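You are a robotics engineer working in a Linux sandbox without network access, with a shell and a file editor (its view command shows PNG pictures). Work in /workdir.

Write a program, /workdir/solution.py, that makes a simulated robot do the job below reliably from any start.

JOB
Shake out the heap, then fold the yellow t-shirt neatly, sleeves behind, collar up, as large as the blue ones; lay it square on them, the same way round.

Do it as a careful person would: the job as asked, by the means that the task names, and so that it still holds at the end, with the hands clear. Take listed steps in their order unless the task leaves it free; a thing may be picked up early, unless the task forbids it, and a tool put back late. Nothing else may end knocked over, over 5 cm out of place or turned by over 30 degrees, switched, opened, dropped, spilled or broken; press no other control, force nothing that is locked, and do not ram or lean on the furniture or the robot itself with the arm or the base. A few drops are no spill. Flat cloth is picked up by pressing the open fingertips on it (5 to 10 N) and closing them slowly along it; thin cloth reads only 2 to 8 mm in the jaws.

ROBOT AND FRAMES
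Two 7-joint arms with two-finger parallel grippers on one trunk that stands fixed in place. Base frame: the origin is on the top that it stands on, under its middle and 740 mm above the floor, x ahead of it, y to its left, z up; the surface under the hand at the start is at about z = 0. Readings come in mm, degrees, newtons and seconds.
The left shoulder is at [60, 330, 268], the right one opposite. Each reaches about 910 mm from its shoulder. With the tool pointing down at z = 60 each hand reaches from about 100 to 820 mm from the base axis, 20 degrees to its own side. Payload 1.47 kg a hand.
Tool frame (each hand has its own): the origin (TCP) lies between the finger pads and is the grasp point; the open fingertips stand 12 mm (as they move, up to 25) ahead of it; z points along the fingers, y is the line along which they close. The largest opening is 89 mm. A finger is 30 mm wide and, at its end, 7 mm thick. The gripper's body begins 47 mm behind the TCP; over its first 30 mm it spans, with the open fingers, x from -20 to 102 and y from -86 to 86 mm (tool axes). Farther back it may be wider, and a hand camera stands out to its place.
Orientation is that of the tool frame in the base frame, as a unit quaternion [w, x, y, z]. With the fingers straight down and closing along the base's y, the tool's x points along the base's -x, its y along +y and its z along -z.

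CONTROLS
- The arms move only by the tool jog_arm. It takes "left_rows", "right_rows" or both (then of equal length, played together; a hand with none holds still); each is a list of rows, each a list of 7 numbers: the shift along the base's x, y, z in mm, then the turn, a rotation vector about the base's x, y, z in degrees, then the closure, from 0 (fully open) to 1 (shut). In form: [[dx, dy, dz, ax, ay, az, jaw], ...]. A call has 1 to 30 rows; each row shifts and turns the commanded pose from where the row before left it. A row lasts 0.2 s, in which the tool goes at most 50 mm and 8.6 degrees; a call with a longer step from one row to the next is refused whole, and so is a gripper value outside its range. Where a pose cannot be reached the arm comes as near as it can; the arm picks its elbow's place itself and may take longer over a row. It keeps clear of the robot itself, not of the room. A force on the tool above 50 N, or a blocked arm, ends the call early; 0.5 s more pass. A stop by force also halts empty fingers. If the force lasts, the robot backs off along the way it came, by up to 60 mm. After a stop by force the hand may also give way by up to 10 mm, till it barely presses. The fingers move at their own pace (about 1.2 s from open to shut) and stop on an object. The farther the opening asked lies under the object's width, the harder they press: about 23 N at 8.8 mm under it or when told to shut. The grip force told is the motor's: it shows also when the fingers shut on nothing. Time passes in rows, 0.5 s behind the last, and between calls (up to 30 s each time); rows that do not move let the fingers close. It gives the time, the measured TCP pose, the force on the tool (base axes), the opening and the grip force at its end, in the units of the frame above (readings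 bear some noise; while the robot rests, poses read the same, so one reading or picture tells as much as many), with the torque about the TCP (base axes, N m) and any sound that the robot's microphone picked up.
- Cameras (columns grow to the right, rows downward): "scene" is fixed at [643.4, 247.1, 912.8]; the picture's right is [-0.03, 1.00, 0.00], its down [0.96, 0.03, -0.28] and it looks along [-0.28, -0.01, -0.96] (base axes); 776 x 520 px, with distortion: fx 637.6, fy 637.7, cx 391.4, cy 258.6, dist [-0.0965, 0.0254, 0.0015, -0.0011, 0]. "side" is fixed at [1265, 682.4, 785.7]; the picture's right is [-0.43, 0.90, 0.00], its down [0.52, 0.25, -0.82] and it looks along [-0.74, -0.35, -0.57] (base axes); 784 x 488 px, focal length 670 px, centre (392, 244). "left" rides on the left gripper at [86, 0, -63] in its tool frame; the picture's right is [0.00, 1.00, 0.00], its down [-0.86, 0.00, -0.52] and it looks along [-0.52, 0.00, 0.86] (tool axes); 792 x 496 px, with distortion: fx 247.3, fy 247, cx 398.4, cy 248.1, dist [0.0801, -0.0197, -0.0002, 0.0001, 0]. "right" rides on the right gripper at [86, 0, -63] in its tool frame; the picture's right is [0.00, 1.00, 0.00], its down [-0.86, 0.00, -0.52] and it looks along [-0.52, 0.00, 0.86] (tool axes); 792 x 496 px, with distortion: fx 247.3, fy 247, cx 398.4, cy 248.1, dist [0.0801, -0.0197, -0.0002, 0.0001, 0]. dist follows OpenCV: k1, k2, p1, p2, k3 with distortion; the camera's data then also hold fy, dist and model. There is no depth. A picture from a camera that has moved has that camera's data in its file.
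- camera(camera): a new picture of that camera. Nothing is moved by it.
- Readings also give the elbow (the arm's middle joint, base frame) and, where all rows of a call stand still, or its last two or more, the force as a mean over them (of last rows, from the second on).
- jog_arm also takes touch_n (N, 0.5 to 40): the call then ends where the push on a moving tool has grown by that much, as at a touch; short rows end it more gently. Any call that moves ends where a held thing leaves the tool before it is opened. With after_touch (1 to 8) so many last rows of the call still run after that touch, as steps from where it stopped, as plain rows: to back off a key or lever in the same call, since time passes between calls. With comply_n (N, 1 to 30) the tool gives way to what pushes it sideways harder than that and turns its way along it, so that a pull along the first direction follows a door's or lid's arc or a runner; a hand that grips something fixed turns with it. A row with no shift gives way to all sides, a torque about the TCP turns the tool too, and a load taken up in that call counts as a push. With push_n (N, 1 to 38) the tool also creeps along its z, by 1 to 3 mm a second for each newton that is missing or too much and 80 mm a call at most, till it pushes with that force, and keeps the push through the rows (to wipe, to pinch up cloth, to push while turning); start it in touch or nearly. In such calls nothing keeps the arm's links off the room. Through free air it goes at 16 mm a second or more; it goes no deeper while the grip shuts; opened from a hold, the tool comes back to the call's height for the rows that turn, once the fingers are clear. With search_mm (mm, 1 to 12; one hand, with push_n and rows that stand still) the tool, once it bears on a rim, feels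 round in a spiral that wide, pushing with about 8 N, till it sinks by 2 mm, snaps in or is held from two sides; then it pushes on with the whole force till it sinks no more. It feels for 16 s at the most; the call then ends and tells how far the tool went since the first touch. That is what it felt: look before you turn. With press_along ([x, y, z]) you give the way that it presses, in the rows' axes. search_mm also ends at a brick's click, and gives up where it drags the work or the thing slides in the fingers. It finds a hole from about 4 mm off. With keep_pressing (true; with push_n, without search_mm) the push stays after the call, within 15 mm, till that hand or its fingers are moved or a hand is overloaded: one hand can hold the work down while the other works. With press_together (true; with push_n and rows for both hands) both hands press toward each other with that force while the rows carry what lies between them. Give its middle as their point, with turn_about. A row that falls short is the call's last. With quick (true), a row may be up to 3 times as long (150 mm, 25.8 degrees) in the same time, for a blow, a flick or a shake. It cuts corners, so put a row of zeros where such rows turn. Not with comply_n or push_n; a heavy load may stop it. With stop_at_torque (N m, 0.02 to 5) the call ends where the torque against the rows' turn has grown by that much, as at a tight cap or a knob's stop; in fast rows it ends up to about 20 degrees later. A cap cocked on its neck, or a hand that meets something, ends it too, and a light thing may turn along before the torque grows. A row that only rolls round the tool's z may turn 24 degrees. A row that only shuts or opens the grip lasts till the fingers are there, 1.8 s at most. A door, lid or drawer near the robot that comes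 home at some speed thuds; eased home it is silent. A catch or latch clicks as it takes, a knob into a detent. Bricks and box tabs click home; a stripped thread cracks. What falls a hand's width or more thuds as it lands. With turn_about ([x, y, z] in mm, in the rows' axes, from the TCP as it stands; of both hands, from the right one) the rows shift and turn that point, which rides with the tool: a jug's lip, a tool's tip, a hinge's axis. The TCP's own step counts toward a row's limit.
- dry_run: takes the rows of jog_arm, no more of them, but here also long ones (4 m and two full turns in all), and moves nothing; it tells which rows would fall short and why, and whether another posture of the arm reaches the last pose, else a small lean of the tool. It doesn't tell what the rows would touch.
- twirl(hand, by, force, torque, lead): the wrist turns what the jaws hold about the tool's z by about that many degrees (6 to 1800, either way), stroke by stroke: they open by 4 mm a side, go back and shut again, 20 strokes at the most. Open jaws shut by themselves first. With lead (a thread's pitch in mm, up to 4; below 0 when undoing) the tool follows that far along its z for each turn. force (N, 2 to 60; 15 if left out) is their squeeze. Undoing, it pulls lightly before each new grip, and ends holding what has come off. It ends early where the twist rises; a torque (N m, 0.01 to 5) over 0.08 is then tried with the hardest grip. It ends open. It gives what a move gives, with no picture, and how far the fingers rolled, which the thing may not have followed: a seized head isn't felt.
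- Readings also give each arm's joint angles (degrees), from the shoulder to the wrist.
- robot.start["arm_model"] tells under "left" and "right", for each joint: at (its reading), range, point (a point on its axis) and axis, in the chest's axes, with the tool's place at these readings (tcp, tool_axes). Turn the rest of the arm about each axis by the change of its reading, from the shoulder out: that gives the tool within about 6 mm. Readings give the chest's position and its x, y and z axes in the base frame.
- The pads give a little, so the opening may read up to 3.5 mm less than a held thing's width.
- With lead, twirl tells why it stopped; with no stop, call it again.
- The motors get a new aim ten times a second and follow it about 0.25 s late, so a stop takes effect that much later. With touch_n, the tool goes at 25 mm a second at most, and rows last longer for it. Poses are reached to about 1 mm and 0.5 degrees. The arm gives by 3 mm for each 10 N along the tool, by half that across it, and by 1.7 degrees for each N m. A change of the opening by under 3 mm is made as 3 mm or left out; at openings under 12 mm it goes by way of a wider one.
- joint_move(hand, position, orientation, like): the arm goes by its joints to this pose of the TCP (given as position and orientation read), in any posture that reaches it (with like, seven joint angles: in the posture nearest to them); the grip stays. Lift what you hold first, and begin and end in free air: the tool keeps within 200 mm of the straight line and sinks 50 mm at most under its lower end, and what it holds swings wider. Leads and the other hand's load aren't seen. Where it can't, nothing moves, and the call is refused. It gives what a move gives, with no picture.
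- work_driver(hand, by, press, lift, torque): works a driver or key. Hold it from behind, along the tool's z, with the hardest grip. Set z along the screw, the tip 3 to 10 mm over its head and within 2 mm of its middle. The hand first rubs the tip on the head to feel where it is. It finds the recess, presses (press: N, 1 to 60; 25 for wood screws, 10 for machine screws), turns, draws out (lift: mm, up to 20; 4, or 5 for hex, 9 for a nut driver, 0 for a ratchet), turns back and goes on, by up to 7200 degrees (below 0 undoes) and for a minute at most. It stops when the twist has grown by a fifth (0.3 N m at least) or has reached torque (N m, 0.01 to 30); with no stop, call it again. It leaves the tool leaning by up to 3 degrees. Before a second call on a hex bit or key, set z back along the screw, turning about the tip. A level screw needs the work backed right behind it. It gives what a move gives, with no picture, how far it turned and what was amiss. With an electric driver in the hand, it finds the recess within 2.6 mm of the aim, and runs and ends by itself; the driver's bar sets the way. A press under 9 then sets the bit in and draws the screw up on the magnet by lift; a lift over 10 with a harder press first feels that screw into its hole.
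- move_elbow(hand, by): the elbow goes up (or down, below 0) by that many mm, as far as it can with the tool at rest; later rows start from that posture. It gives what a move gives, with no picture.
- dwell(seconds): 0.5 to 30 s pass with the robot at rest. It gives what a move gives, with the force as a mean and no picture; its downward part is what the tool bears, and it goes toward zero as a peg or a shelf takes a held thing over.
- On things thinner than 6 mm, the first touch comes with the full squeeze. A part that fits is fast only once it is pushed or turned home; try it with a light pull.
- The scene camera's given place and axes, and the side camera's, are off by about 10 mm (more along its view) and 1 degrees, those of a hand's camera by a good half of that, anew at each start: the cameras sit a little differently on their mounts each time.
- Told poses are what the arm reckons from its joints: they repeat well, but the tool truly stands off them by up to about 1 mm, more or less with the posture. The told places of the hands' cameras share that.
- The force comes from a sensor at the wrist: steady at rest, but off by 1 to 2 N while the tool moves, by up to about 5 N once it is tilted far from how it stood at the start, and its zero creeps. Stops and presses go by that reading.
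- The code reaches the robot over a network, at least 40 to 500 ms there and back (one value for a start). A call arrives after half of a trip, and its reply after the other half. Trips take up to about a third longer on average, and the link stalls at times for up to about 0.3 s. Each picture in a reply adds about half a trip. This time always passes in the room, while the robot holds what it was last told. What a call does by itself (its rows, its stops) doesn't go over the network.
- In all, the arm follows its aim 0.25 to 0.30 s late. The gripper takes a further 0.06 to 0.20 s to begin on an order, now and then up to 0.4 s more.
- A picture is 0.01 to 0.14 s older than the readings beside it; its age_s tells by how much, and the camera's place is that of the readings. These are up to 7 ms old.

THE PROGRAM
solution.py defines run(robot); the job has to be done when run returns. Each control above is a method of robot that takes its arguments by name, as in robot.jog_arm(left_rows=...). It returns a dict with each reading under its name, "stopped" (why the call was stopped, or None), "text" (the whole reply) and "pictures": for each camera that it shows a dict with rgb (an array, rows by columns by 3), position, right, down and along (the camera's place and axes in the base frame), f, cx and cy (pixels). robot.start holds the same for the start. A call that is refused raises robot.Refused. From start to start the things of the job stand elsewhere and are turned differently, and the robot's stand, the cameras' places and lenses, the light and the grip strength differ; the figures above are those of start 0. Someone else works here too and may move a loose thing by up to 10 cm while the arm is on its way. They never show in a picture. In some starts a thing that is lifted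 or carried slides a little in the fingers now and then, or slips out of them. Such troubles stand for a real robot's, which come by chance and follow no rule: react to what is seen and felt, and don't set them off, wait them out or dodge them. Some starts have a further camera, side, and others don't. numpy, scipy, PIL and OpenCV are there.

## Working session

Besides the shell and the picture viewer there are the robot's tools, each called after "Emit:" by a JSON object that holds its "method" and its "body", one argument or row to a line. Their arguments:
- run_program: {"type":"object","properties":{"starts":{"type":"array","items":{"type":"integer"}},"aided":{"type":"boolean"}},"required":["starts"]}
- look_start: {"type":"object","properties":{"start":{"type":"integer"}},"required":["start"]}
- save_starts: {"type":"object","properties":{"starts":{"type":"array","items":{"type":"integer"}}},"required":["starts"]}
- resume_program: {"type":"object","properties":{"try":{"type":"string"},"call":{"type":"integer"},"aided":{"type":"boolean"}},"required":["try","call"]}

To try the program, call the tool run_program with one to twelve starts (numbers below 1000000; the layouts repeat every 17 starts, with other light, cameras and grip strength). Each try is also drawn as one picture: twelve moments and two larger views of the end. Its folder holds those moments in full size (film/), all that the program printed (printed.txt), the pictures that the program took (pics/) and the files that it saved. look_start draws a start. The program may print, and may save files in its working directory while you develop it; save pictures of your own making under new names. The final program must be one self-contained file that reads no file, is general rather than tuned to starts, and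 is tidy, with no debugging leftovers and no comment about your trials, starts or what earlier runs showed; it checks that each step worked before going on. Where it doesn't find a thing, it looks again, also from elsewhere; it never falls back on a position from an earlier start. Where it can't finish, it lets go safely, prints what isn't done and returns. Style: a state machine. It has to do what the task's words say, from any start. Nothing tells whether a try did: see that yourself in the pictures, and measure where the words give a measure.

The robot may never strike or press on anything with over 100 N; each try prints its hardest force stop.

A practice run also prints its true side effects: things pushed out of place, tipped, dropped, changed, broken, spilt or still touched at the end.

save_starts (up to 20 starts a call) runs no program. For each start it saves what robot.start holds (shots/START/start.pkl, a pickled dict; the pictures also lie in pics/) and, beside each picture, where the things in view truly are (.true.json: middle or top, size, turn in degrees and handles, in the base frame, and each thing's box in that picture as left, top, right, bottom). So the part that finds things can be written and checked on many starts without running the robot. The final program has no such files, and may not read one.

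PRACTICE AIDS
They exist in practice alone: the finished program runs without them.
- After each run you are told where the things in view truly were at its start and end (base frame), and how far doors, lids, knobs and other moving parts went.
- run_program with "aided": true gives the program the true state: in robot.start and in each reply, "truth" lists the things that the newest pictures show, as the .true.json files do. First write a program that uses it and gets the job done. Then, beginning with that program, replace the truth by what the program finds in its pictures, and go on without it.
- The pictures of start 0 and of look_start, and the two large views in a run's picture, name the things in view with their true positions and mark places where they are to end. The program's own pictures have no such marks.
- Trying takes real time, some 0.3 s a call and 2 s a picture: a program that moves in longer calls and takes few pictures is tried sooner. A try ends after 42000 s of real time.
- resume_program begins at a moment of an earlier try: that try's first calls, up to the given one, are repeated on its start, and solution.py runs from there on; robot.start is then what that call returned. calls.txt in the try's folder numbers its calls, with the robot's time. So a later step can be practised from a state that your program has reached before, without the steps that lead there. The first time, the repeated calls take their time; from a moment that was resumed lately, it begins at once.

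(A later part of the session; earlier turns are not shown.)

Emit:
{"method": "run_program", "body": {
  "starts": [105,114,118,104,112,128],
  "aided": true
}}

```text
start 105: the program ran to its end; ended at 844 s after 387 calls; force stops 0; side effects: none; picture: runs/032_start105/film.png
truly, at the start (base frame, mm): yellow t-shirt middle [177.0, -116.0, 35.0], its own corners (two of the hem, then the upper outer ends) [[100.0, -139.0, 2.0], [167.0, -93.0, 1.0], [227.0, -203.0, 1.0], [95.0, -68.0, 3.0]], the middle of its top edge [282.0, -133.0, 2.0], 18% lying open
truly, at the end (base frame, mm): yellow t-shirt middle [-274.0, 199.0, 44.0], its own corners (two of the hem, then the upper outer ends) [[-227.0, 224.0, 50.0], [-174.0, 120.0, 15.0], [-243.0, 175.0, 48.0], [-291.0, 284.0, 62.0]], the middle of its top edge [-196.0, 346.0, 35.0], 39% lying open; folded blue t-shirt middle [-262.0, 231.0, 31.0], turned -46.0 degrees; folded blue t-shirt middle [-265.0, 231.0, 10.0], turned -48.0 degrees
truly, parts that move: floor fan vanes turns from 0 (shut) to 180 (open) degrees: 0 at the start, 0 to 0 on the way, 0 at the end
clock 7049
    TRUE {'centre': [-271.0, 196.0, 45.0], 'size': None, 'yaw': None, 'top_z': 79.0, 'neck': [-180.0, 332.0, 35.0], 'corners': [[-117.0, 257.0, 43.0], [-262.0, 379.0, 67.0], [-425.0, 240.0, 29.0], [-269.0, 15.0, 12.0]]} BLUE [-262.0, 231.0, 31.0] 44.0
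bringing the folded shirt onto the pile
  TAKE 7 keys strain 1.3 cost 5 l[-272, 356, 52]>[-273, 356, 62] lean 6 r[-381, 253, 62]>[-380, 240, 70] lean 47
352 joint_move left  | think 1.9 real 13/7110 t 816.1(+7.1)  l[-277, 355, 184] w88.9 f1 r[120, 42, 253] w88.9 f0 dq 7
353 joint_move right  | think 0.0 real 4/7114 t 817.8(+1.7)  l[-277, 355, 184] w88.9 f1 r[5, -133, 196] w88.9 f0 dq 4
354 joint_move right  | think 0.0 real 4/7117 t 819.6(+1.8)  l[-278, 355, 184] w88.9 f0 r[-63, -242, 128] w88.9 f1 dq 3
355 joint_move right  | think 0.0 real 6/7123 t 822.2(+2.6)  l[-278, 355, 184] w88.9 f0 r[-389, 233, 181] w88.9 f1 dq 1
  DRY every row is in reach
356 camera left  | think 0.0 real 2/7126 t 822.2(+0.0) 
  AIM left [ 0. -3.] 0s
357 camera right  | think 0.3 real 2/7129 t 822.2(+0.0) 
  AIM right [-7.5 -1.5] 0s
358 jog_arm 5  | think 0.6 real 15/7144 t 825.7(+3.5)  l[-274, 355, 78] w42.5 f1 r[-391, 233, 81] w42.1 f1
359 jog_arm 4 push | think 0.0 real 52/7197 t 827.8(+2.1)  l[-265, 341, 72] w4.7 f0 r[-379, 232, 72] w3.1 f2
  PINCH l w4.7 z47 r w3.1 z56 0s
360 camera left  | think 0.0 real 10/7207 t 827.8(+0.0) 
361 jog_arm 5  | think 0.0 real 71/7278 t 830.0(+2.2)  l[-279, 362, 86] w4.7 f3 r[-381, 222, 88] w2.3 f3
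362 camera side  | think 0.0 real 8/7286 t 830.0(+0.0) 
363 jog_arm 7  | think 0.0 real 57/7343 t 832.7(+2.7)  l[-296, 386, 190] w88.9 f1 r[-407, 236, 189] w88.5 f0
checking the folded shirt
364 joint_move left  | think 0.4 real 10/7353 t 836.9(+4.2)  l[-87, 219, 297] w88.9 f1 r[-408, 235, 189] w88.5 f0 dq 6
365 joint_move left  | think 0.0 real 4/7358 t 838.7(+1.8)  l[-291, 181, 298] w88.9 f1 r[-408, 235, 189] w88.5 f0 dq 2
366 joint_move right  | think 0.0 real 5/7363 t 841.0(+2.3)  l[-291, 181, 298] w88.9 f1 r[-441, 34, 177] w88.5 f0 dq 0
367 joint_move right  | think 0.0 real 3/7366 t 842.5(+1.5)  l[-291, 181, 298] w88.9 f1 r[-322, -16, 225] w88.5 f1 dq 2
368 camera left  | think 0.0 real 2/7368 t 842.5(+0.0) 
369 camera right  | think 0.1 real 2/7371 t 842.5(+0.0) 
370 camera scene  | think 0.1 real 2/7373 t 842.5(+0.0) 
  NECK top 126 contrast 0.028
Not done: the yellow shirt does not lie folded on the pile. Stopped while checking the folded shirt: the folded shirt is not neat: size.

start 114: the program ran to its end; ended at 536 s after 234 calls; force stops 0; side effects: none; picture: runs/032_start114/film.png
truly, at the start (base frame, mm): yellow t-shirt middle [196.0, -155.0, 35.0], its own corners (two of the hem, then the upper outer ends) [[157.0, -225.0, 2.0], [173.0, -145.0, 1.0], [293.0, -182.0, 1.0], [104.0, -178.0, 3.0]], the middle of its top edge [283.0, -93.0, 2.0], 18% lying open; comb set box middle [357.0, 81.0, 713.0], turned -45.0 degrees; floor fan vanes middle [780.0, -616.0, 250.0], turned to 0.0 degrees (shut 0.0, open 180.0)
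truly, at the end (base frame, mm): yellow t-shirt middle [-231.0, 100.0, 56.0], its own corners (two of the hem, then the upper outer ends) [[-195.0, 188.0, 52.0], [-145.0, 172.0, 50.0], [-203.0, 59.0, 54.0], [-256.0, 68.0, 53.0]], the middle of its top edge [-168.0, 209.0, 43.0], 27% lying open; folded blue t-shirt middle [-227.0, 122.0, 31.0], turned -40.0 degrees; folded blue t-shirt middle [-231.0, 127.0, 10.0], turned -43.0 degrees
truly, parts that move: floor fan vanes turns from 0 (shut) to 180 (open) degrees: 0 at the start, 0 to 0 on the way, 0 at the end
 2
207 joint_move left  | think 0.0 real 10/4247 t 503.1(+4.7)  l[182, 160, 144] w88.8 f0 r[249, -11, 265] w88.8 f1 dq 1
208 joint_move right  | think 0.0 real 5/4252 t 505.0(+1.9)  l[182, 160, 144] w88.8 f0 r[417, 48, 222] w88.8 f0 dq 1
209 joint_move right  | think 0.0 real 5/4256 t 506.9(+1.9)  l[182, 160, 144] w88.8 f1 r[338, 189, 141] w88.8 f0 dq 0
  GO_ON key 0 strain 5.8 (planned 4.7) dq {'l': [1, 1, -1, 0, -1, 0, 1], 'r': [0, 0, 0, 0, 0, 0, 0]} {'l': [32, -35, 47, 157, -2, 72, -31], 'r': [34, 45, 38, 74, -18, 81, -72]}
  DRY every row is in reach
210 camera left  | think 0.0 real 2/4260 t 506.9(+0.0) 
  AIM left [-3.  -1.5] 0s
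211 camera right  | think 0.6 real 3/4263 t 506.9(+0.0) 
  AIM right [-1.5  0. ] 0s
212 jog_arm 4  | think 0.4 real 11/4274 t 510.6(+3.7)  l[180, 159, 41] w55.6 f0 r[336, 185, 41] w55.6 f1
213 jog_arm 4 push | think 0.0 real 59/4334 t 513.0(+2.4)  l[199, 152, 38] w6.4 f2 r[326, 165, 35] w15.6 f3
  PINCH l w6.4 z18 r w15.6 z11 0s
214 camera left  | think 0.0 real 12/4345 t 513.0(+0.0) 
215 jog_arm 26  | think 0.0 real 162/4507 t 519.5(+6.5)  l[-362, 56, 286] w4.8 f1 r[-252, -13, 269] w7.6 f1
216 jog_arm 9  | think 0.0 real 96/4603 t 523.0(+3.5)  l[-222, 218, 87] w4.8 f1 r[-110, 136, 83] w7.6 f1
217 camera side  | think 0.0 real 11/4614 t 523.0(+0.0) 
218 jog_arm 6  | think 0.0 real 55/4669 t 526.3(+3.3)  l[-227, 264, 191] w88.8 f0 r[-70, 138, 189] w88.8 f0
checking the folded shirt
219 joint_move right  | think 1.6 real 6/4676 t 529.0(+2.7)  l[-227, 264, 191] w88.8 f1 r[19, 105, 214] w88.8 f0 dq 0
220 joint_move left  | think 0.0 real 5/4681 t 531.0(+2.0)  l[-63, 332, 162] w88.8 f0 r[19, 105, 214] w88.8 f0 dq 3
221 joint_move left  | think 0.0 real 8/4689 t 534.6(+3.6)  l[-274, 134, 263] w88.8 f0 r[19, 105, 214] w88.8 f0 dq 14
222 camera left  | think 0.0 real 3/4692 t 534.6(+0.0) 
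223 camera right  | think 0.1 real 2/4694 t 534.6(+0.0) 
224 camera scene  | think 0.1 real 2/4696 t 534.6(+0.0) 
  NECK top 112 contrast 0.082
  NECK top 112 contrast 0.072
  PACKET at [ 7.2 -2.1] turn 4.9 size [209. 240.] want [214.5 243. ] misfit 14 {'size': 0.25, 'sticking out': 0.21, 'corners': 0.51, 'creases': 0.0, 'collar': 0.42} own [-220.8  112.6] 53.7 pile [-224.8  119. ] 48.8 clock 4648
    TRUE {'centre': [-231.0, 100.0, 56.0], 'size': None, 'yaw': None, 'top_z': 78.0, 'neck': [-168.0, 209.0, 43.0], 'corners': [[-207.0, -38.0, 59.0], [-91.0, 147.0, 76.0], [-217.0, 247.0, 66.0], [-376.0, 78.0, 62.0]]} BLUE [-227.0, 122.0, 31.0] 50.0
done

start 118: the program ran to its end; ended at 773 s after 330 calls; force stops 0; side effects: none; picture: runs/032_start118/film.png
truly, at the start (base frame, mm): yellow t-shirt middle [178.0, -157.0, 35.0], its own corners (two of the hem, then the upper outer ends) [[129.0, -220.0, 2.0], [157.0, -144.0, 1.0], [270.0, -198.0, 1.0], [84.0, -166.0, 3.0]], the middle of its top edge [273.0, -109.0, 2.0], 18% lying open; floor fan vanes middle [780.0, -616.0, 250.0], turned to 0.0 degrees (shut 0.0, open 180.0)
truly, at the end (base frame, mm): yellow t-shirt middle [-318.0, 240.0, 42.0], its own corners (two of the hem, then the upper outer ends) [[-300.0, 272.0, 51.0], [-241.0, 176.0, 50.0], [-294.0, 223.0, 47.0], [-370.0, 284.0, 49.0]], the middle of its top edge [-242.0, 378.0, 26.0], 39% lying open; folded blue t-shirt middle [-295.0, 261.0, 31.0], turned -30.0 degrees; folded blue t-shirt middle [-302.0, 267.0, 10.0], turned -33.0 degrees; comb set box middle [357.0, 81.0, 713.0], turned -45.0 degrees
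truly, parts that move: floor fan vanes turns from 0 (shut) to 180 (open) degrees: 0 at the start, 0 to 0 on the way, 0 at the end
)  l[-324, 402, 182] w88.3 f1 r[-226, -98, 332] w88.3 f1 dq 13
294 joint_move right  | think 0.4 real 7/7126 t 731.0(+3.0)  l[-324, 402, 182] w88.3 f1 r[-40, -259, 160] w88.3 f1 dq 2
295 joint_move right  | think 0.0 real 4/7130 t 732.6(+1.6)  l[-324, 402, 182] w88.3 f1 r[120, -198, 138] w88.3 f1 dq 3
296 joint_move right  | think 0.0 real 5/7135 t 734.8(+2.2)  l[-324, 402, 182] w88.3 f0 r[78, -212, 144] w88.3 f1 dq 3
297 joint_move right  | think 0.0 real 5/7140 t 736.5(+1.7)  l[-324, 402, 182] w88.3 f0 r[182, 66, 254] w88.3 f1 dq 1
298 joint_move right  | think 0.0 real 6/7145 t 738.5(+2.0)  l[-324, 402, 182] w88.3 f1 r[-169, 295, 185] w88.3 f1 dq 1
  DRY every row is in reach
299 camera left  | think 0.0 real 2/7149 t 738.5(+0.0) 
  AIM left [-7.5 -1.5] 0s
300 camera right  | think 0.3 real 3/7152 t 738.5(+0.0) 
  AIM right [0.  4.5] 0s
301 jog_arm 4  | think 0.5 real 26/7178 t 742.9(+4.4)  l[-329, 397, 80] w56.0 f1 r[-173, 301, 81] w55.7 f1
302 jog_arm 4 push | think 0.0 real 76/7254 t 745.6(+2.7)  l[-324, 375, 74] w6.7 f1 r[-195, 294, 75] w5.8 f2
  PINCH l w6.7 z49 r w5.8 z50 0s
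303 camera left  | think 0.0 real 11/7265 t 745.6(+0.0) 
304 jog_arm 13  | think 0.0 real 193/7458 t 750.3(+4.7)  l[-456, 200, 300] w6.4 f2 r[-313, 112, 307] w4.8 f1
305 jog_arm 11  | think 0.0 real 135/7593 t 754.1(+3.8)  l[-338, 389, 85] w6.4 f1 r[-191, 309, 87] w4.8 f1
306 camera side  | think 0.0 real 10/7603 t 754.1(+0.0) 
307 jog_arm 7  | think 0.0 real 55/7658 t 756.8(+2.7)  l[-347, 434, 192] w87.7 f1 r[-148, 319, 193] w88.3 f1
checking the folded shirt
308 joint_move left  | think 2.7 real 14/7674 t 762.5(+5.7)  l[-420, 541, 294] w89.0 f1 r[-148, 319, 193] w88.3 f1 dq 3
309 joint_move left  | think 0.0 real 5/7680 t 764.6(+2.1)  l[-322, 213, 283] w89.0 f1 r[-148, 319, 193] w88.3 f1 dq 7
310 joint_move right  | think 0.0 real 4/7683 t 766.2(+1.6)  l[-322, 213, 283] w89.0 f1 r[-146, 166, 239] w88.3 f1 dq 0
311 joint_move right  | think 0.0 real 6/7689 t 768.6(+2.4)  l[-322, 213, 283] w89.0 f1 r[257, -109, 196] w88.3 f1 dq 1
312 joint_move right  | think 0.0 real 6/7695 t 771.2(+2.6)  l[-322, 213, 283] w89.0 f1 r[334, 29, 290] w88.3 f1 dq 2
313 camera left  | think 0.0 real 2/7697 t 771.2(+0.0) 
314 camera right  | think 0.1 real 2/7699 t 771.2(+0.0) 
315 camera scene  | think 0.1 real 2/7702 t 771.2(+0.0) 
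  NECK top 122 contrast 0.048
Not done: the yellow shirt does not lie folded on the pile. Stopped while checking the folded shirt: the folded shirt is not neat: size.

start 104: the program ran to its end; ended at 624 s after 302 calls; force stops 0; side effects: none; picture: runs/032_start104/film.png
truly, at the start (base frame, mm): yellow t-shirt middle [259.0, -173.0, 35.0], its own corners (two of the hem, then the upper outer ends) [[189.0, -212.0, 2.0], [245.0, -152.0, 1.0], [328.0, -246.0, 1.0], [169.0, -144.0, 3.0]], the middle of its top edge [365.0, -165.0, 2.0], 18% lying open; comb set box middle [428.0, 11.0, 713.0], turned -45.0 degrees
truly, at the end (base frame, mm): yellow t-shirt middle [-219.0, 92.0, 58.0], its own corners (two of the hem, then the upper outer ends) [[-172.0, 199.0, 58.0], [-133.0, 127.0, 50.0], [-188.0, 27.0, 49.0], [-246.0, 94.0, 47.0]], the middle of its top edge [-131.0, 174.0, 43.0], 27% lying open; folded blue t-shirt middle [-211.0, 99.0, 31.0], turned -40.0 degrees; folded blue t-shirt middle [-215.0, 104.0, 10.0], turned -43.0 degrees
l[548, 38, 143] w88.8 f0 r[663, -99, 143] w88.8 f0 dq 1
  DRY every row is in reach
271 camera left  | think 0.0 real 2/5074 t 590.2(+0.0) 
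  AIM left [-6.  -1.5] 0s
272 camera right  | think 0.6 real 3/5078 t 590.2(+0.0) 
  AIM right [-4.5  0. ] 0s
273 jog_arm 4  | think 0.6 real 13/5091 t 592.9(+2.7)  l[543, 34, 40] w56.0 f1 r[656, -98, 40] w56.3 f0
274 jog_arm 4 push | think 0.0 real 72/5163 t 595.5(+2.6)  l[542, 12, 34] w6.7 f3 r[635, -98, 34] w5.1 f2
  PINCH l w6.7 z10 r w5.1 z9 0s
275 camera left  | think 0.0 real 4/5167 t 595.5(+0.0) 
276 jog_arm 29  | think 0.0 real 188/5355 t 602.1(+6.6)  l[-352, 41, 281] w6.4 f2 r[-234, -40, 268] w4.0 f2
277 jog_arm 11  | think 0.0 real 112/5467 t 605.8(+3.7)  l[-219, 200, 87] w6.4 f1 r[-91, 112, 83] w4.0 f0
278 camera side  | think 0.0 real 4/5471 t 605.8(+0.0) 
279 jog_arm 6  | think 0.0 real 43/5514 t 609.1(+3.3)  l[-222, 246, 191] w88.8 f1 r[-48, 115, 190] w88.8 f0
checking the folded shirt
280 joint_move left  | think 0.8 real 6/5521 t 611.8(+2.7)  l[-262, 111, 275] w88.8 f1 r[-48, 115, 189] w88.8 f0 dq 1
281 joint_move left  | think 0.0 real 4/5526 t 613.4(+1.6)  l[-240, 214, 249] w88.8 f1 r[-48, 115, 189] w88.8 f0 dq 4
282 joint_move right  | think 0.0 real 6/5532 t 616.2(+2.8)  l[-240, 214, 249] w88.8 f1 r[457, -71, 248] w88.8 f0 dq 1
283 joint_move right  | think 0.0 real 4/5536 t 618.0(+1.8)  l[-240, 214, 249] w88.8 f1 r[44, -183, 197] w88.8 f0 dq 0
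284 joint_move right  | think 0.0 real 3/5539 t 619.5(+1.5)  l[-240, 214, 249] w88.8 f1 r[-44, -168, 184] w88.8 f0 dq 5
285 joint_move right  | think 0.0 real 5/5544 t 621.4(+1.9)  l[-240, 215, 250] w88.8 f1 r[-290, -72, 151] w88.8 f0 dq 2
286 joint_move right  | think 0.0 real 5/5549 t 623.4(+2.0)  l[-240, 215, 249] w88.8 f1 r[-276, 87, 260] w88.8 f0 dq 4
287 camera right  | think 0.0 real 2/5551 t 623.4(+0.0) 
288 camera left  | think 0.0 real 2/5552 t 623.4(+0.0) 
289 camera scene  | think 0.0 real 2/5554 t 623.4(+0.0) 
  NECK top 111 contrast 0.080
  NECK top 111 contrast 0.078
  PACKET at [-4.7  1.9] turn -4.9 size [216.2 237.6] want [213.8 241. ] misfit 16 {'size': 0.15, 'sticking out': 0.21, 'corners': 0.48, 'creases': 0.08, 'collar': 0.39} own [-212.2  102.5] 45.0 pile [-209.8   98. ] 49.9 clock 5506
    TRUE {'centre': [-219.0, 92.0, 58.0], 'size': None, 'yaw': None, 'top_z': 92.0, 'neck': [-131.0, 174.0, 43.0], 'corners': [[-230.0, -52.0, 60.0], [-76.0, 111.0, 67.0], [-208.0, 235.0, 62.0], [-356.0, 84.0, 71.0]]} BLUE [-211.0, 99.0, 31.0] 50.0
done

start 112: the program ran to its end; ended at 711 s after 346 calls; force stops 0; side effects: none; picture: runs/032_start112/film.png
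truly, at the start (base frame, mm): yellow t-shirt middle [275.0, -181.0, 35.0], its own corners (two of the hem, then the upper outer ends) [[198.0, -204.0, 2.0], [265.0, -157.0, 1.0], [326.0, -266.0, 1.0], [192.0, -134.0, 3.0]], the middle of its top edge [380.0, -195.0, 2.0], 18% lying open
truly, at the end (base frame, mm): yellow t-shirt middle [-197.0, 135.0, 57.0], its own corners (two of the hem, then the upper outer ends) [[-124.0, 193.0, 44.0], [-125.0, 117.0, 55.0], [-201.0, 101.0, 49.0], [-182.0, 123.0, 67.0]], the middle of its top edge [-80.0, 200.0, 44.0], 29% lying open; folded blue t-shirt middle [-172.0, 147.0, 31.0], turned -55.0 degrees; folded blue t-shirt middle [-172.0, 143.0, 10.0], turned -57.0 degrees
88.8 f1 r[-147, 246, 369] w88.8 f1 dq 2
314 joint_move right  | think 0.0 real 5/6069 t 688.0(+2.2)  l[-57, 136, 186] w88.8 f1 r[-30, 130, 567] w88.8 f0 dq 1
315 joint_move right  | think 0.0 real 5/6074 t 690.0(+2.0)  l[-57, 136, 186] w88.8 f1 r[262, -16, 320] w88.8 f0 dq 1
316 joint_move right  | think 0.0 real 4/6078 t 691.5(+1.5)  l[-57, 136, 186] w88.8 f1 r[363, -42, 222] w88.8 f0 dq 3
  DRY every row is in reach
317 camera left  | think 0.0 real 2/6080 t 691.5(+0.0) 
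  AIM left [3. 0.] 0s
318 jog_arm 5  | think 0.3 real 8/6088 t 693.9(+2.4)  l[-59, 138, 82] w42.0 f0 r[363, -42, 222] w88.8 f1
319 jog_arm 4 push | think 0.0 real 36/6124 t 696.1(+2.2)  l[-72, 128, 76] w10.0 f0 r[363, -42, 222] w88.8 f1
  PINCH l w10.0 z52 0s
320 camera left  | think 0.0 real 6/6130 t 696.1(+0.0) 
321 jog_arm 3  | think 0.0 real 35/6165 t 697.6(+1.5)  l[-68, 133, 89] w4.8 f0 r[363, -42, 222] w88.8 f0
322 camera side  | think 0.0 real 5/6170 t 697.6(+0.0) 
323 jog_arm 7  | think 0.0 real 38/6208 t 700.0(+2.4)  l[-43, 144, 193] w88.8 f0 r[363, -42, 222] w88.8 f0
checking the folded shirt
324 joint_move left  | think 0.6 real 6/6215 t 701.9(+1.9)  l[-9, 136, 231] w88.8 f0 r[363, -42, 222] w88.8 f0 dq 1
325 joint_move left  | think 0.0 real 4/6219 t 703.6(+1.7)  l[34, 100, 213] w88.8 f1 r[363, -42, 222] w88.8 f0 dq 1
326 joint_move right  | think 0.0 real 3/6222 t 705.1(+1.5)  l[34, 100, 213] w88.8 f1 r[154, -226, 186] w88.8 f0 dq 0
327 joint_move right  | think 0.0 real 3/6225 t 706.5(+1.4)  l[34, 100, 213] w88.8 f1 r[52, -65, 320] w88.8 f0 dq 3
328 joint_move right  | think 0.0 real 4/6229 t 708.3(+1.8)  l[34, 100, 213] w88.8 f1 r[3, 101, 446] w88.8 f0 dq 3
329 joint_move right  | think 0.0 real 3/6232 t 710.0(+1.7)  l[34, 100, 213] w88.8 f1 r[-114, 160, 285] w88.8 f0 dq 2
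330 camera right  | think 0.0 real 2/6234 t 710.0(+0.0) 
331 camera left  | think 0.1 real 2/6236 t 710.0(+0.0) 
332 camera scene  | think 0.1 real 2/6238 t 710.0(+0.0) 
  NECK top 114 contrast 0.069
  NECK top 114 contrast 0.069
  PACKET at [-6. -7.] turn -7.6 size [216.  243.5] want [218.4 246.3] misfit 20 {'size': 0.12, 'sticking out': 0.35, 'corners': 0.66, 'creases': 0.12, 'collar': 0.44} own [-184.7  145.2] 28.0 pile [-175.5  144.3] 35.6 clock 6189
    TRUE {'centre': [-197.0, 135.0, 57.0], 'size': None, 'yaw': None, 'top_z': 89.0, 'neck': [-80.0, 200.0, 44.0], 'corners': [[-48.0, 126.0, 50.0], [-144.0, 281.0, 42.0], [-334.0, 182.0, 53.0], [-240.0, 5.0, 53.0]]} BLUE [-172.0, 147.0, 31.0] 35.0
done

start 128: the program ran to its end; ended at 406 s after 201 calls; force stops 0; side effects: none; picture: runs/032_start128/film.png
truly, at the start (base frame, mm): yellow t-shirt middle [276.0, -337.0, 35.0], its own corners (two of the hem, then the upper outer ends) [[203.0, -369.0, 2.0], [264.0, -315.0, 1.0], [337.0, -417.0, 1.0], [189.0, -300.0, 3.0]], the middle of its top edge [383.0, -340.0, 2.0], 17% lying open; comb set box middle [499.0, -60.0, 713.0], turned -45.0 degrees; hair oil box middle [559.0, 0.0, 720.0], turned -45.0 degrees
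truly, at the end (base frame, mm): yellow t-shirt middle [-167.0, 109.0, 57.0], its own corners (two of the hem, then the upper outer ends) [[-150.0, 212.0, 50.0], [-81.0, 178.0, 54.0], [-176.0, 105.0, 46.0], [-154.0, 121.0, 58.0]], the middle of its top edge [-107.0, 214.0, 43.0], 28% lying open; folded blue t-shirt middle [-164.0, 121.0, 31.0], turned -29.0 degrees; folded blue t-shirt middle [-171.0, 127.0, 10.0], turned -31.0 degrees
7.5(+2.3)  l[570, -6, 143] w88.8 f1 r[646, -151, 141] w88.8 f0 dq 1
  DRY every row is in reach
175 camera left  | think 0.0 real 2/3172 t 367.5(+0.0) 
  AIM left [ 4.5 -1.5] 0s
176 camera right  | think 0.5 real 3/3176 t 367.5(+0.0) 
  AIM right [4.5 1.5] 0s
177 jog_arm 5  | think 0.9 real 21/3198 t 371.3(+3.8)  l[576, -13, 40] w56.1 f1 r[647, -150, 38] w55.4 f0
178 jog_arm 4 push | think 0.0 real 80/3278 t 373.9(+2.6)  l[570, -36, 36] w7.3 f4 r[626, -144, 33] w16.5 f4
  PINCH l w7.3 z12 r w16.5 z8 0s
179 camera left  | think 0.0 real 14/3291 t 373.9(+0.0) 
180 jog_arm 30  | think 0.1 real 318/3609 t 381.9(+8.0)  l[-238, 165, 303] w5.9 f1 r[-114, 106, 304] w6.9 f2
181 jog_arm 6  | think 0.0 real 102/3711 t 383.9(+2.0)  l[-298, 39, 270] w5.9 f1 r[-175, -11, 270] w6.9 f5
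182 jog_arm 10  | think 0.0 real 126/3838 t 387.6(+3.7)  l[-194, 220, 87] w5.9 f0 r[-67, 155, 85] w6.3 f1
183 camera side  | think 0.0 real 10/3847 t 387.6(+0.0) 
184 jog_arm 8  | think 0.0 real 52/3899 t 390.6(+3.0)  l[-208, 260, 192] w88.8 f1 r[-35, 166, 191] w88.8 f1
checking the folded shirt
185 joint_move right  | think 2.1 real 7/3908 t 394.6(+4.0)  l[-207, 260, 192] w88.8 f1 r[261, -62, 326] w88.8 f1 dq 1
186 joint_move left  | think 0.0 real 4/3912 t 396.5(+1.9)  l[55, 161, 206] w88.8 f1 r[261, -63, 326] w88.8 f0 dq 1
187 joint_move left  | think 0.0 real 3/3915 t 398.1(+1.6)  l[167, 122, 227] w88.8 f1 r[261, -63, 326] w88.8 f0 dq 2
188 joint_move right  | think 0.0 real 4/3920 t 400.2(+2.1)  l[167, 122, 227] w88.8 f1 r[186, -12, 533] w88.8 f2 dq 0
189 joint_move right  | think 0.0 real 5/3925 t 402.6(+2.4)  l[167, 122, 227] w88.8 f1 r[53, 104, 558] w88.8 f2 dq 0
190 joint_move right  | think 0.0 real 5/3930 t 404.4(+1.8)  l[167, 122, 227] w88.8 f1 r[-110, 147, 283] w88.8 f1 dq 1
191 camera right  | think 0.0 real 2/3931 t 404.4(+0.0) 
192 camera left  | think 0.1 real 2/3933 t 404.4(+0.0) 
193 camera scene  | think 0.0 real 2/3936 t 404.4(+0.0) 
  NECK top 110 contrast 0.083
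  NECK top 110 contrast 0.083
  PACKET at [-0.9  0.6] turn -1.7 size [219.5 235.5] want [217.  246.7] misfit 6 {'size': 0.51, 'sticking out': 0.29, 'corners': 0.46, 'creases': 0.03, 'collar': 0.36} own [-163.   120.5] 60.6 pile [-162.4  119.5] 62.3 clock 3884
    TRUE {'centre': [-167.0, 109.0, 57.0], 'size': None, 'yaw': None, 'top_z': 81.0, 'neck': [-107.0, 214.0, 43.0], 'corners': [[-131.0, -31.0, 52.0], [-30.0, 154.0, 65.0], [-189.0, 256.0, 65.0], [-305.0, 72.0, 61.0]]} BLUE [-164.0, 121.0, 31.0] 61.0
done
```

```bash
cd /workdir; for i in 105 118; do echo == $i; dev/f.sh 032_start$i 230 | grep -v "NECK\|AIM\|profile" | head -120; done
```

```text
== 105
  PILE [-261.3  231.6    0. ] 43.6 [216.2 244.7] BLUE [-262.0, 231.0, 31.0] 44.0
  SEE 1 area 32048 open 0 flat 0 face 0 [] None T 0.18 top 129.0 cross 8 clock 126
  HOLD one sure 0.06  spot [615, -25] 192 side 1 keep 0 lift 1 s0.0 r[278, -124, 11]>[581, -32, 9] 3s
  PINCH r w8.2 z10 0s
  SEE 2 area 60032 open 0 flat 0 face 0 [] None T 0.34 top 41.0 cross -19 clock 781
  HOLD one sure 0.45  spot [615, -25] 192 side 1 keep 0 lift 1 s0.1 r[192, -63, 12]>[581, -32, 9] 2s
  PINCH r w6.2 z11 0s
  SEE 3 area 62564 open 0 flat 0 face 0 [] None T 0.36 top 47.0 cross -0 clock 1183
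  HOLD one sure 0.17  spot [615, -25] 192 side 1 keep 0 lift 1 s2.0 r[597, -100, 7]>[581, -32, 12] 2s
  PINCH r w5.5 z3 0s
  SEE 4 area 66028 open 0 flat 0 face 0 [] None T 0.36 top 46.0 cross 26 clock 1663
  HOLD HS sure 0.24  spot [445, 102] 240 side 1 keep 0 lift 1 s1.0 l[169, -92, 9]>[229, 187, 15] r[599, -45, 8]>[627, -43, 13] 6s
  TROUBLE Trouble('the robot foresees that its arms would fall short')
  SEE 5 area 64892 open 0 flat 0 face 0 [] None T 0.36 top 46.0 cross 26 clock 1743
  HOLD HS sure 0.17  spot [445, 102] 240 side 1 keep 0 lift 1 s0.9 l[167, -87, 9]>[229, 187, 15] r[590, -35, 7]>[627, -43, 12] 10s
  PINCH l w5.9 z9 r w5.9 z3 0s
  SEE 6 area 70180 open 0 flat 0 face 0 [] None T 0.4 top 40.0 cross -50 clock 2338
  HOLD one sure 0.33  spot [531, -152] 144 side 1 keep 0 lift 1 s0.0 r[299, 173, 6]>[502, -132, 10] 2s
  PINCH r w5.9 z7 0s
  SEE 7 area 47020 open 0 flat 0 face 0 [] None T 0.27 top 57.0 cross -9 clock 2785
  HOLD AS sure 0.06  spot [424, 123] 240 side 1 keep 0 lift 1 s0.7 l[240, 32, 10]>[242, 188, 15] r[401, -164, 8]>[571, -2, 11] 6s
  PINCH l w7.4 z8 r w4.7 z5 0s
  SEE 8 area 77192 open 0 flat 0 face 0 [] None T 0.43 top 55.0 cross -3 clock 3472
  HOLD AS sure 0.61  spot [467, 38] 228 side 1 keep 0 lift 1 s0.5 l[283, -35, 9]>[302, 140, 13] r[496, -66, 8]>[585, -115, 9] 4s
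  PINCH l w3.9 z7 r w3.1 z5 0s
  FACE 1 cross 155 call 189 frame [ 196.2 -246.5] 39.7
  SEE 9 area 156016 open 1 flat 0 face 1 [1.2 0.1 1.6 0.3 1.5] ([196, -247], 40) T 0.85 top 29.0 cross 155 clock 4143
  HOLD swap sure 1.00 straight spot [488, -195] 132 side 1 keep -1 lift 0.87 s1.7 l[107, -116, 4]>[578, -67, 8] r[319, -357, 9]>[352, -270, 11] 22s
  PINCH l w3.1 z2 r w3.5 z6 0s
  SEE 10 area 109460 open 0 flat 0 face 0 [] None T 0.58 top 50.0 cross -58 clock 4498
  HOLD HH sure 1.00 straight spot [254, 165] 276 side -1 keep -1 lift 1 s0.6 l[593, -74, 4]>[404, 146, 8] r[360, -282, 8]>[112, 115, 12] 6s
  PINCH l w3.1 z2 r w2.7 z5 0s
  FACE 1 cross 143 call 233 frame [263.  158.7] 272.8
  SEE 11 area 162176 open 1 flat 1 face 1 [1.2 0.2 1.2 0.2 0.9] ([263, 159], 273) T 0.89 top 33.0 cross 143 clock 4945
  FOLDS {1: 98} FOLD_SIDE [263, 159] 272.8 T 0.89 top 33.0 cross 143
  TAKE 10 keys s0.5 r[100, 138, 4]>[232, 144, 12]
  PINCH r w2.3 z2 0s
  FOLDS {1: 98} FOLD_SIDE [255, 158] 272.7 T 0.79 top 41.0 cross 69
  TAKE 10 keys s4.6 r[92, -208, 9]>[242, -201, 18]
  PINCH r w5.1 z8 0s
  FOLDS {1: 103, -1: 93} FOLD_SIDE [255, 159] 273.3 T 0.73 top 43.0 cross 61
  TAKE 10 keys s0.4 l[416, 150, 5]>[293, 142, 17] r[520, -201, 4]>[233, -217, 30]
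  PINCH l w2.3 z3 r w2.7 z2 0s
  FOLDS {1: 103, -1: 81} FOLD_HALF [276, 163] 269.3 T 0.49 top 42.0 cross 6
  TAKE 10 keys s3.5 l[191, -277, 9]>[194, 204, 31] r[353, -286, 12]>[344, 215, 31]
  PINCH l w3.5 z4 r w4.3 z10 0s
  PACKET at [438.4 315.1] turn 45.2 size [209.2 242. ] want [216.2 244.7] mf 490 {'size': 0.32, 'out': 0.68, 'corners': 0.8, 'creases': 0.38, 'collar': 0.43} own [269.5 135.4] 89.3 pile [-261.8  231.6] 44.0 clock 6199
  TAKE 15 keys s0.8 l[194, 206, 19]>[-265, 318, 61] r[349, 231, 14]>[-155, 243, 63]
  PINCH l w6.2 z16 r w5.5 z11 0s
  PACKET at [11.5 -9. ] turn -2.0 size [250.4 257.3] want [216.2 244.7] mf 33 {'size': 1.55, 'out': 0.48, 'corners': 1.06, 'creases': 0.27, 'collar': 0.4} own [-260.2  217.1] 42.0 pile [-261.8  231.6] 44.0 clock 6851
  TAKE 7 keys s0.4 l[-275, 345, 55]>[-268, 347, 63]
  PINCH l w5.5 z51 0s
  PACKET at [11.6 -3.7] turn -4.0 size [252.4 267. ] want [216.2 244.7] mf 39 {'size': 1.64, 'out': 0.56, 'corners': 1.14, 'creases': 0.01, 'collar': 0.72} own [-256.4  220.7] 40.0 pile [-261.8  231.6] 44.0 clock 7049
  TAKE 7 keys s1.3 l[-272, 356, 52]>[-273, 356, 62] r[-381, 253, 62]>[-380, 240, 70]
  PINCH l w4.7 z47 r w3.1 z56 0s
Not done: the yellow shirt does not lie folded on the pile. Stopped while checking the folded shirt: the folded shirt is not neat: size.
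== 118
  PILE [-292.9  260.3    0. ] 58.9 [216.4 245.1] BLUE [-295.0, 261.0, 31.0] 60.0
  SEE 1 area 35936 open 0 flat 0 face 0 [] None T 0.18 top 131.0 cross 8 clock 140
  HOLD one sure 0.05  spot [614, -24] 192 side 1 keep 0 lift 1 s0.1 r[264, -102, 10]>[580, -31, 12] 2s
  PINCH r w4.8 z7 0s
  SEE 2 area 57608 open 0 flat 0 face 0 [] None T 0.32 top 59.0 cross -1 clock 813
  HOLD AS sure 0.37  spot [424, 125] 240 side 1 keep 0 lift 1 s1.0 l[200, 58, 12]>[242, 190, 15] r[379, -94, 8]>[571, 0, 12] 8s
  PINCH l w4.5 z9 r w5.8 z6 0s
  SEE 3 area 70808 open 0 flat 0 face 0 [] None T 0.39 top 44.0 cross 6 clock 1630
  HOLD HH sure 0.28  spot [254, 167] 276 side -1 keep 0 lift 1 s3.1 l[579, 10, 10]>[414, 149, 9] r[425, -170, 7]>[101, 116, 11] 14s
  PINCH l w7.0 z7 r w5.8 z3 0s
REFUSED joint_move it found no way there; nothing moved
  SEE 4 area 84116 open 0 flat 0 face 0 [] None T 0.46 top 57.0 cross 40 clock 2308
  HOLD one sure 0.95  spot [614, -24] 192 side 1 keep 0 lift 1 s0.1 r[436, -161, 7]>[580, -31, 10] 3s
  PINCH r w3.2 z3 0s
  SEE 5 area 60680 open 0 flat 0 face 0 [] None T 0.34 top 55.0 cross 69 clock 2671
  HOLD HH sure 0.48  spot [508, 83] 228 side 1 keep 0 lift 1 s3.3 l[592, -24, 7]>[368, 162, 11] r[398, -167, 7]>[602, -49, 11] 15s
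  PINCH l w3.8 z3 r w3.2 z4 0s
  TROUBLE Trouble('the arms cannot go on from the postures they took')
  ROOM_FOR ['left', 'right'] [0, 0, -107] of [0, 0, -107] 0s
  ROOM_FOR ['left', 'right'] [0, 0, -126] of [0, 0, -126] 0s
  ROOM_FOR ['left', 'right'] [0, 0, -128] of [0, 0, -128] 0s
  ROOM_FOR ['left'] [0, 0, 7] of [0, 0, 7] 0s
  ROOM_FOR ['right'] [0, 0, 14] of [0, 0, 14] 0s
  SEE 6 area 62932 open 0 flat 0 face 0 [] None T 0.35 top 69.0 cross 37 clock 3511
  HOLD AH sure 0.14  spot [445, 104] 240 side 1 keep 0 lift 1 s3.9 l[177, -83, 8]>[232, 186, 15] r[490, -212, 8]>[622, -39, 15] 7s
  PINCH l w6.1 z6 r w3.8 z5 0s
  SEE 7 area 114020 open 0 flat 0 face 0 [] None T 0.62 top 38.0 cross -51 clock 4093
  HOLD AA sure 0.94  spot [233, 189] 288 side -1 keep 0 lift 1 s4.4 l[181, 116, 12]>[386, 202, 12] r[256, -146, 10]>[101, 109, 11] 9s
  PINCH l w3.5 z9 r w3.5 z7 0s
  FACE 1 cross 155 call 166 frame [ 352.5 -229.2] 102.4
  SEE 8 area 161880 open 1 flat 1 face 1 [0.5 0.4 0.9 0.1 0.9] ([353, -229], 102) T 0.87 top 32.0 cross 155 clock 4601
  FOLDS {1: 98} FOLD_SIDE [353, -229] 102.4 T 0.87 top 32.0 cross 155
  TAKE 10 keys s3.1 l[471, 163, 9]>[286, 123, 18] r[508, -178, 4]>[393, -204, 15]
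  PINCH l w3.8 z9 r w2.6 z1 0s
  FOLDS {1: 95, -1: 101} FOLD_SIDE [345, -230] 101.7 T 0.69 top 39.0 cross 90
  TAKE 10 keys s0.5 l[184, -243, 7]>[299, -219, 14]
  PINCH l w2.6 z4 0s
  FOLDS {1: 95, -1: 101} FOLD_SIDE [355, -229] 103.5 T 0.61 top 39.0 cross 32
  TAKE 10 keys s9.4 r[94, 58, 9]>[245, 94, 26]
  PINCH r w3.5 z7 0s
  FOLDS {1: 95, -1: 113} FOLD_HALF [354, -229] 103.2 T 0.53 top 39.0 cross 31
  TAKE 10 keys s0.4 l[315, 224, 12]>[411, -221, 29] r[178, 197, 10]>[286, -253, 26]
  PINCH l w2.9 z9 r w2.6 z7 0s
  PACKET at [741.4 -34. ] turn -135.0 size [222.1 243. ] want [216.4 245.1] mf 798 {'size': 0.26, 'out': 0.19, 'corners': 0.4, 'creases': 0.23, 'collar': 0.56} own [ 325.7 -148.6] 284.2 pile [-293.6  260.5] 59.2 clock 5857
  TAKE 15 keys s1.8 l[432, -212, 15]>[-319, 364, 65] r[265, -252, 14]>[-194, 286, 65]
  PINCH l w6.1 z12 r w5.1 z14 0s
  PACKET at [ 5.2 -7.1] turn -6.7 size [255.9 257.5] want [216.4 245.1] mf 39 {'size': 1.79, 'out': 1.39, 'corners': 1.48, 'creases': 0.54, 'collar': 0.43} own [-292.8  251.7] 52.5 pile [-293.6  260.5] 59.2 clock 6781
  TAKE 7 keys s0.3 l[-335, 379, 52]>[-326, 376, 61]
  PINCH l w5.8 z48 0s
  PACKET at [ 4.9 -4.7] turn -7.3 size [257.8 256.7] want [216.4 245.1] mf 41 {'size': 1.88, 'out': 1.31, 'corners': 1.51, 'creases': 0.21, 'collar': 0.39} own [-291.7  254. ] 51.9 pile [-293.6  260.5] 59.2 clock 7048
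  TAKE 12 keys s0.2 l[-319, 396, 52]>[-335, 382, 61] r[-178, 300, 54]>[-202, 316, 65]
  PINCH l w6.7 z49 r w5.8 z50 0s
Not done: the yellow shirt does not lie folded on the pile. Stopped while checking the folded shirt: the folded shirt is not neat: size.
```

```bash
cd /workdir; ls; pgrep -af mock.py; cat solution.py | head; ls runs | tail -8; wc -l src/*.py
```

```text
data
dev
pics
q
runs
shots
solution.py
src
start0
import sys; sys.path.insert(0,'/workdir/dev')
from b1 import run
031_start113
031_start116
032_start104
032_start105
032_start112
032_start114
032_start118
032_start128
   182 src/a_geom.py
   454 src/b_arm.py
   157 src/c_body.py
   340 src/d_sight.py
   409 src/e_moves.py
   524 src/f_plans.py
   216 src/g_eyes.py
   137 src/h_holds.py
   237 src/i_job.py
   155 src/z_weights.py
  2811 total
```

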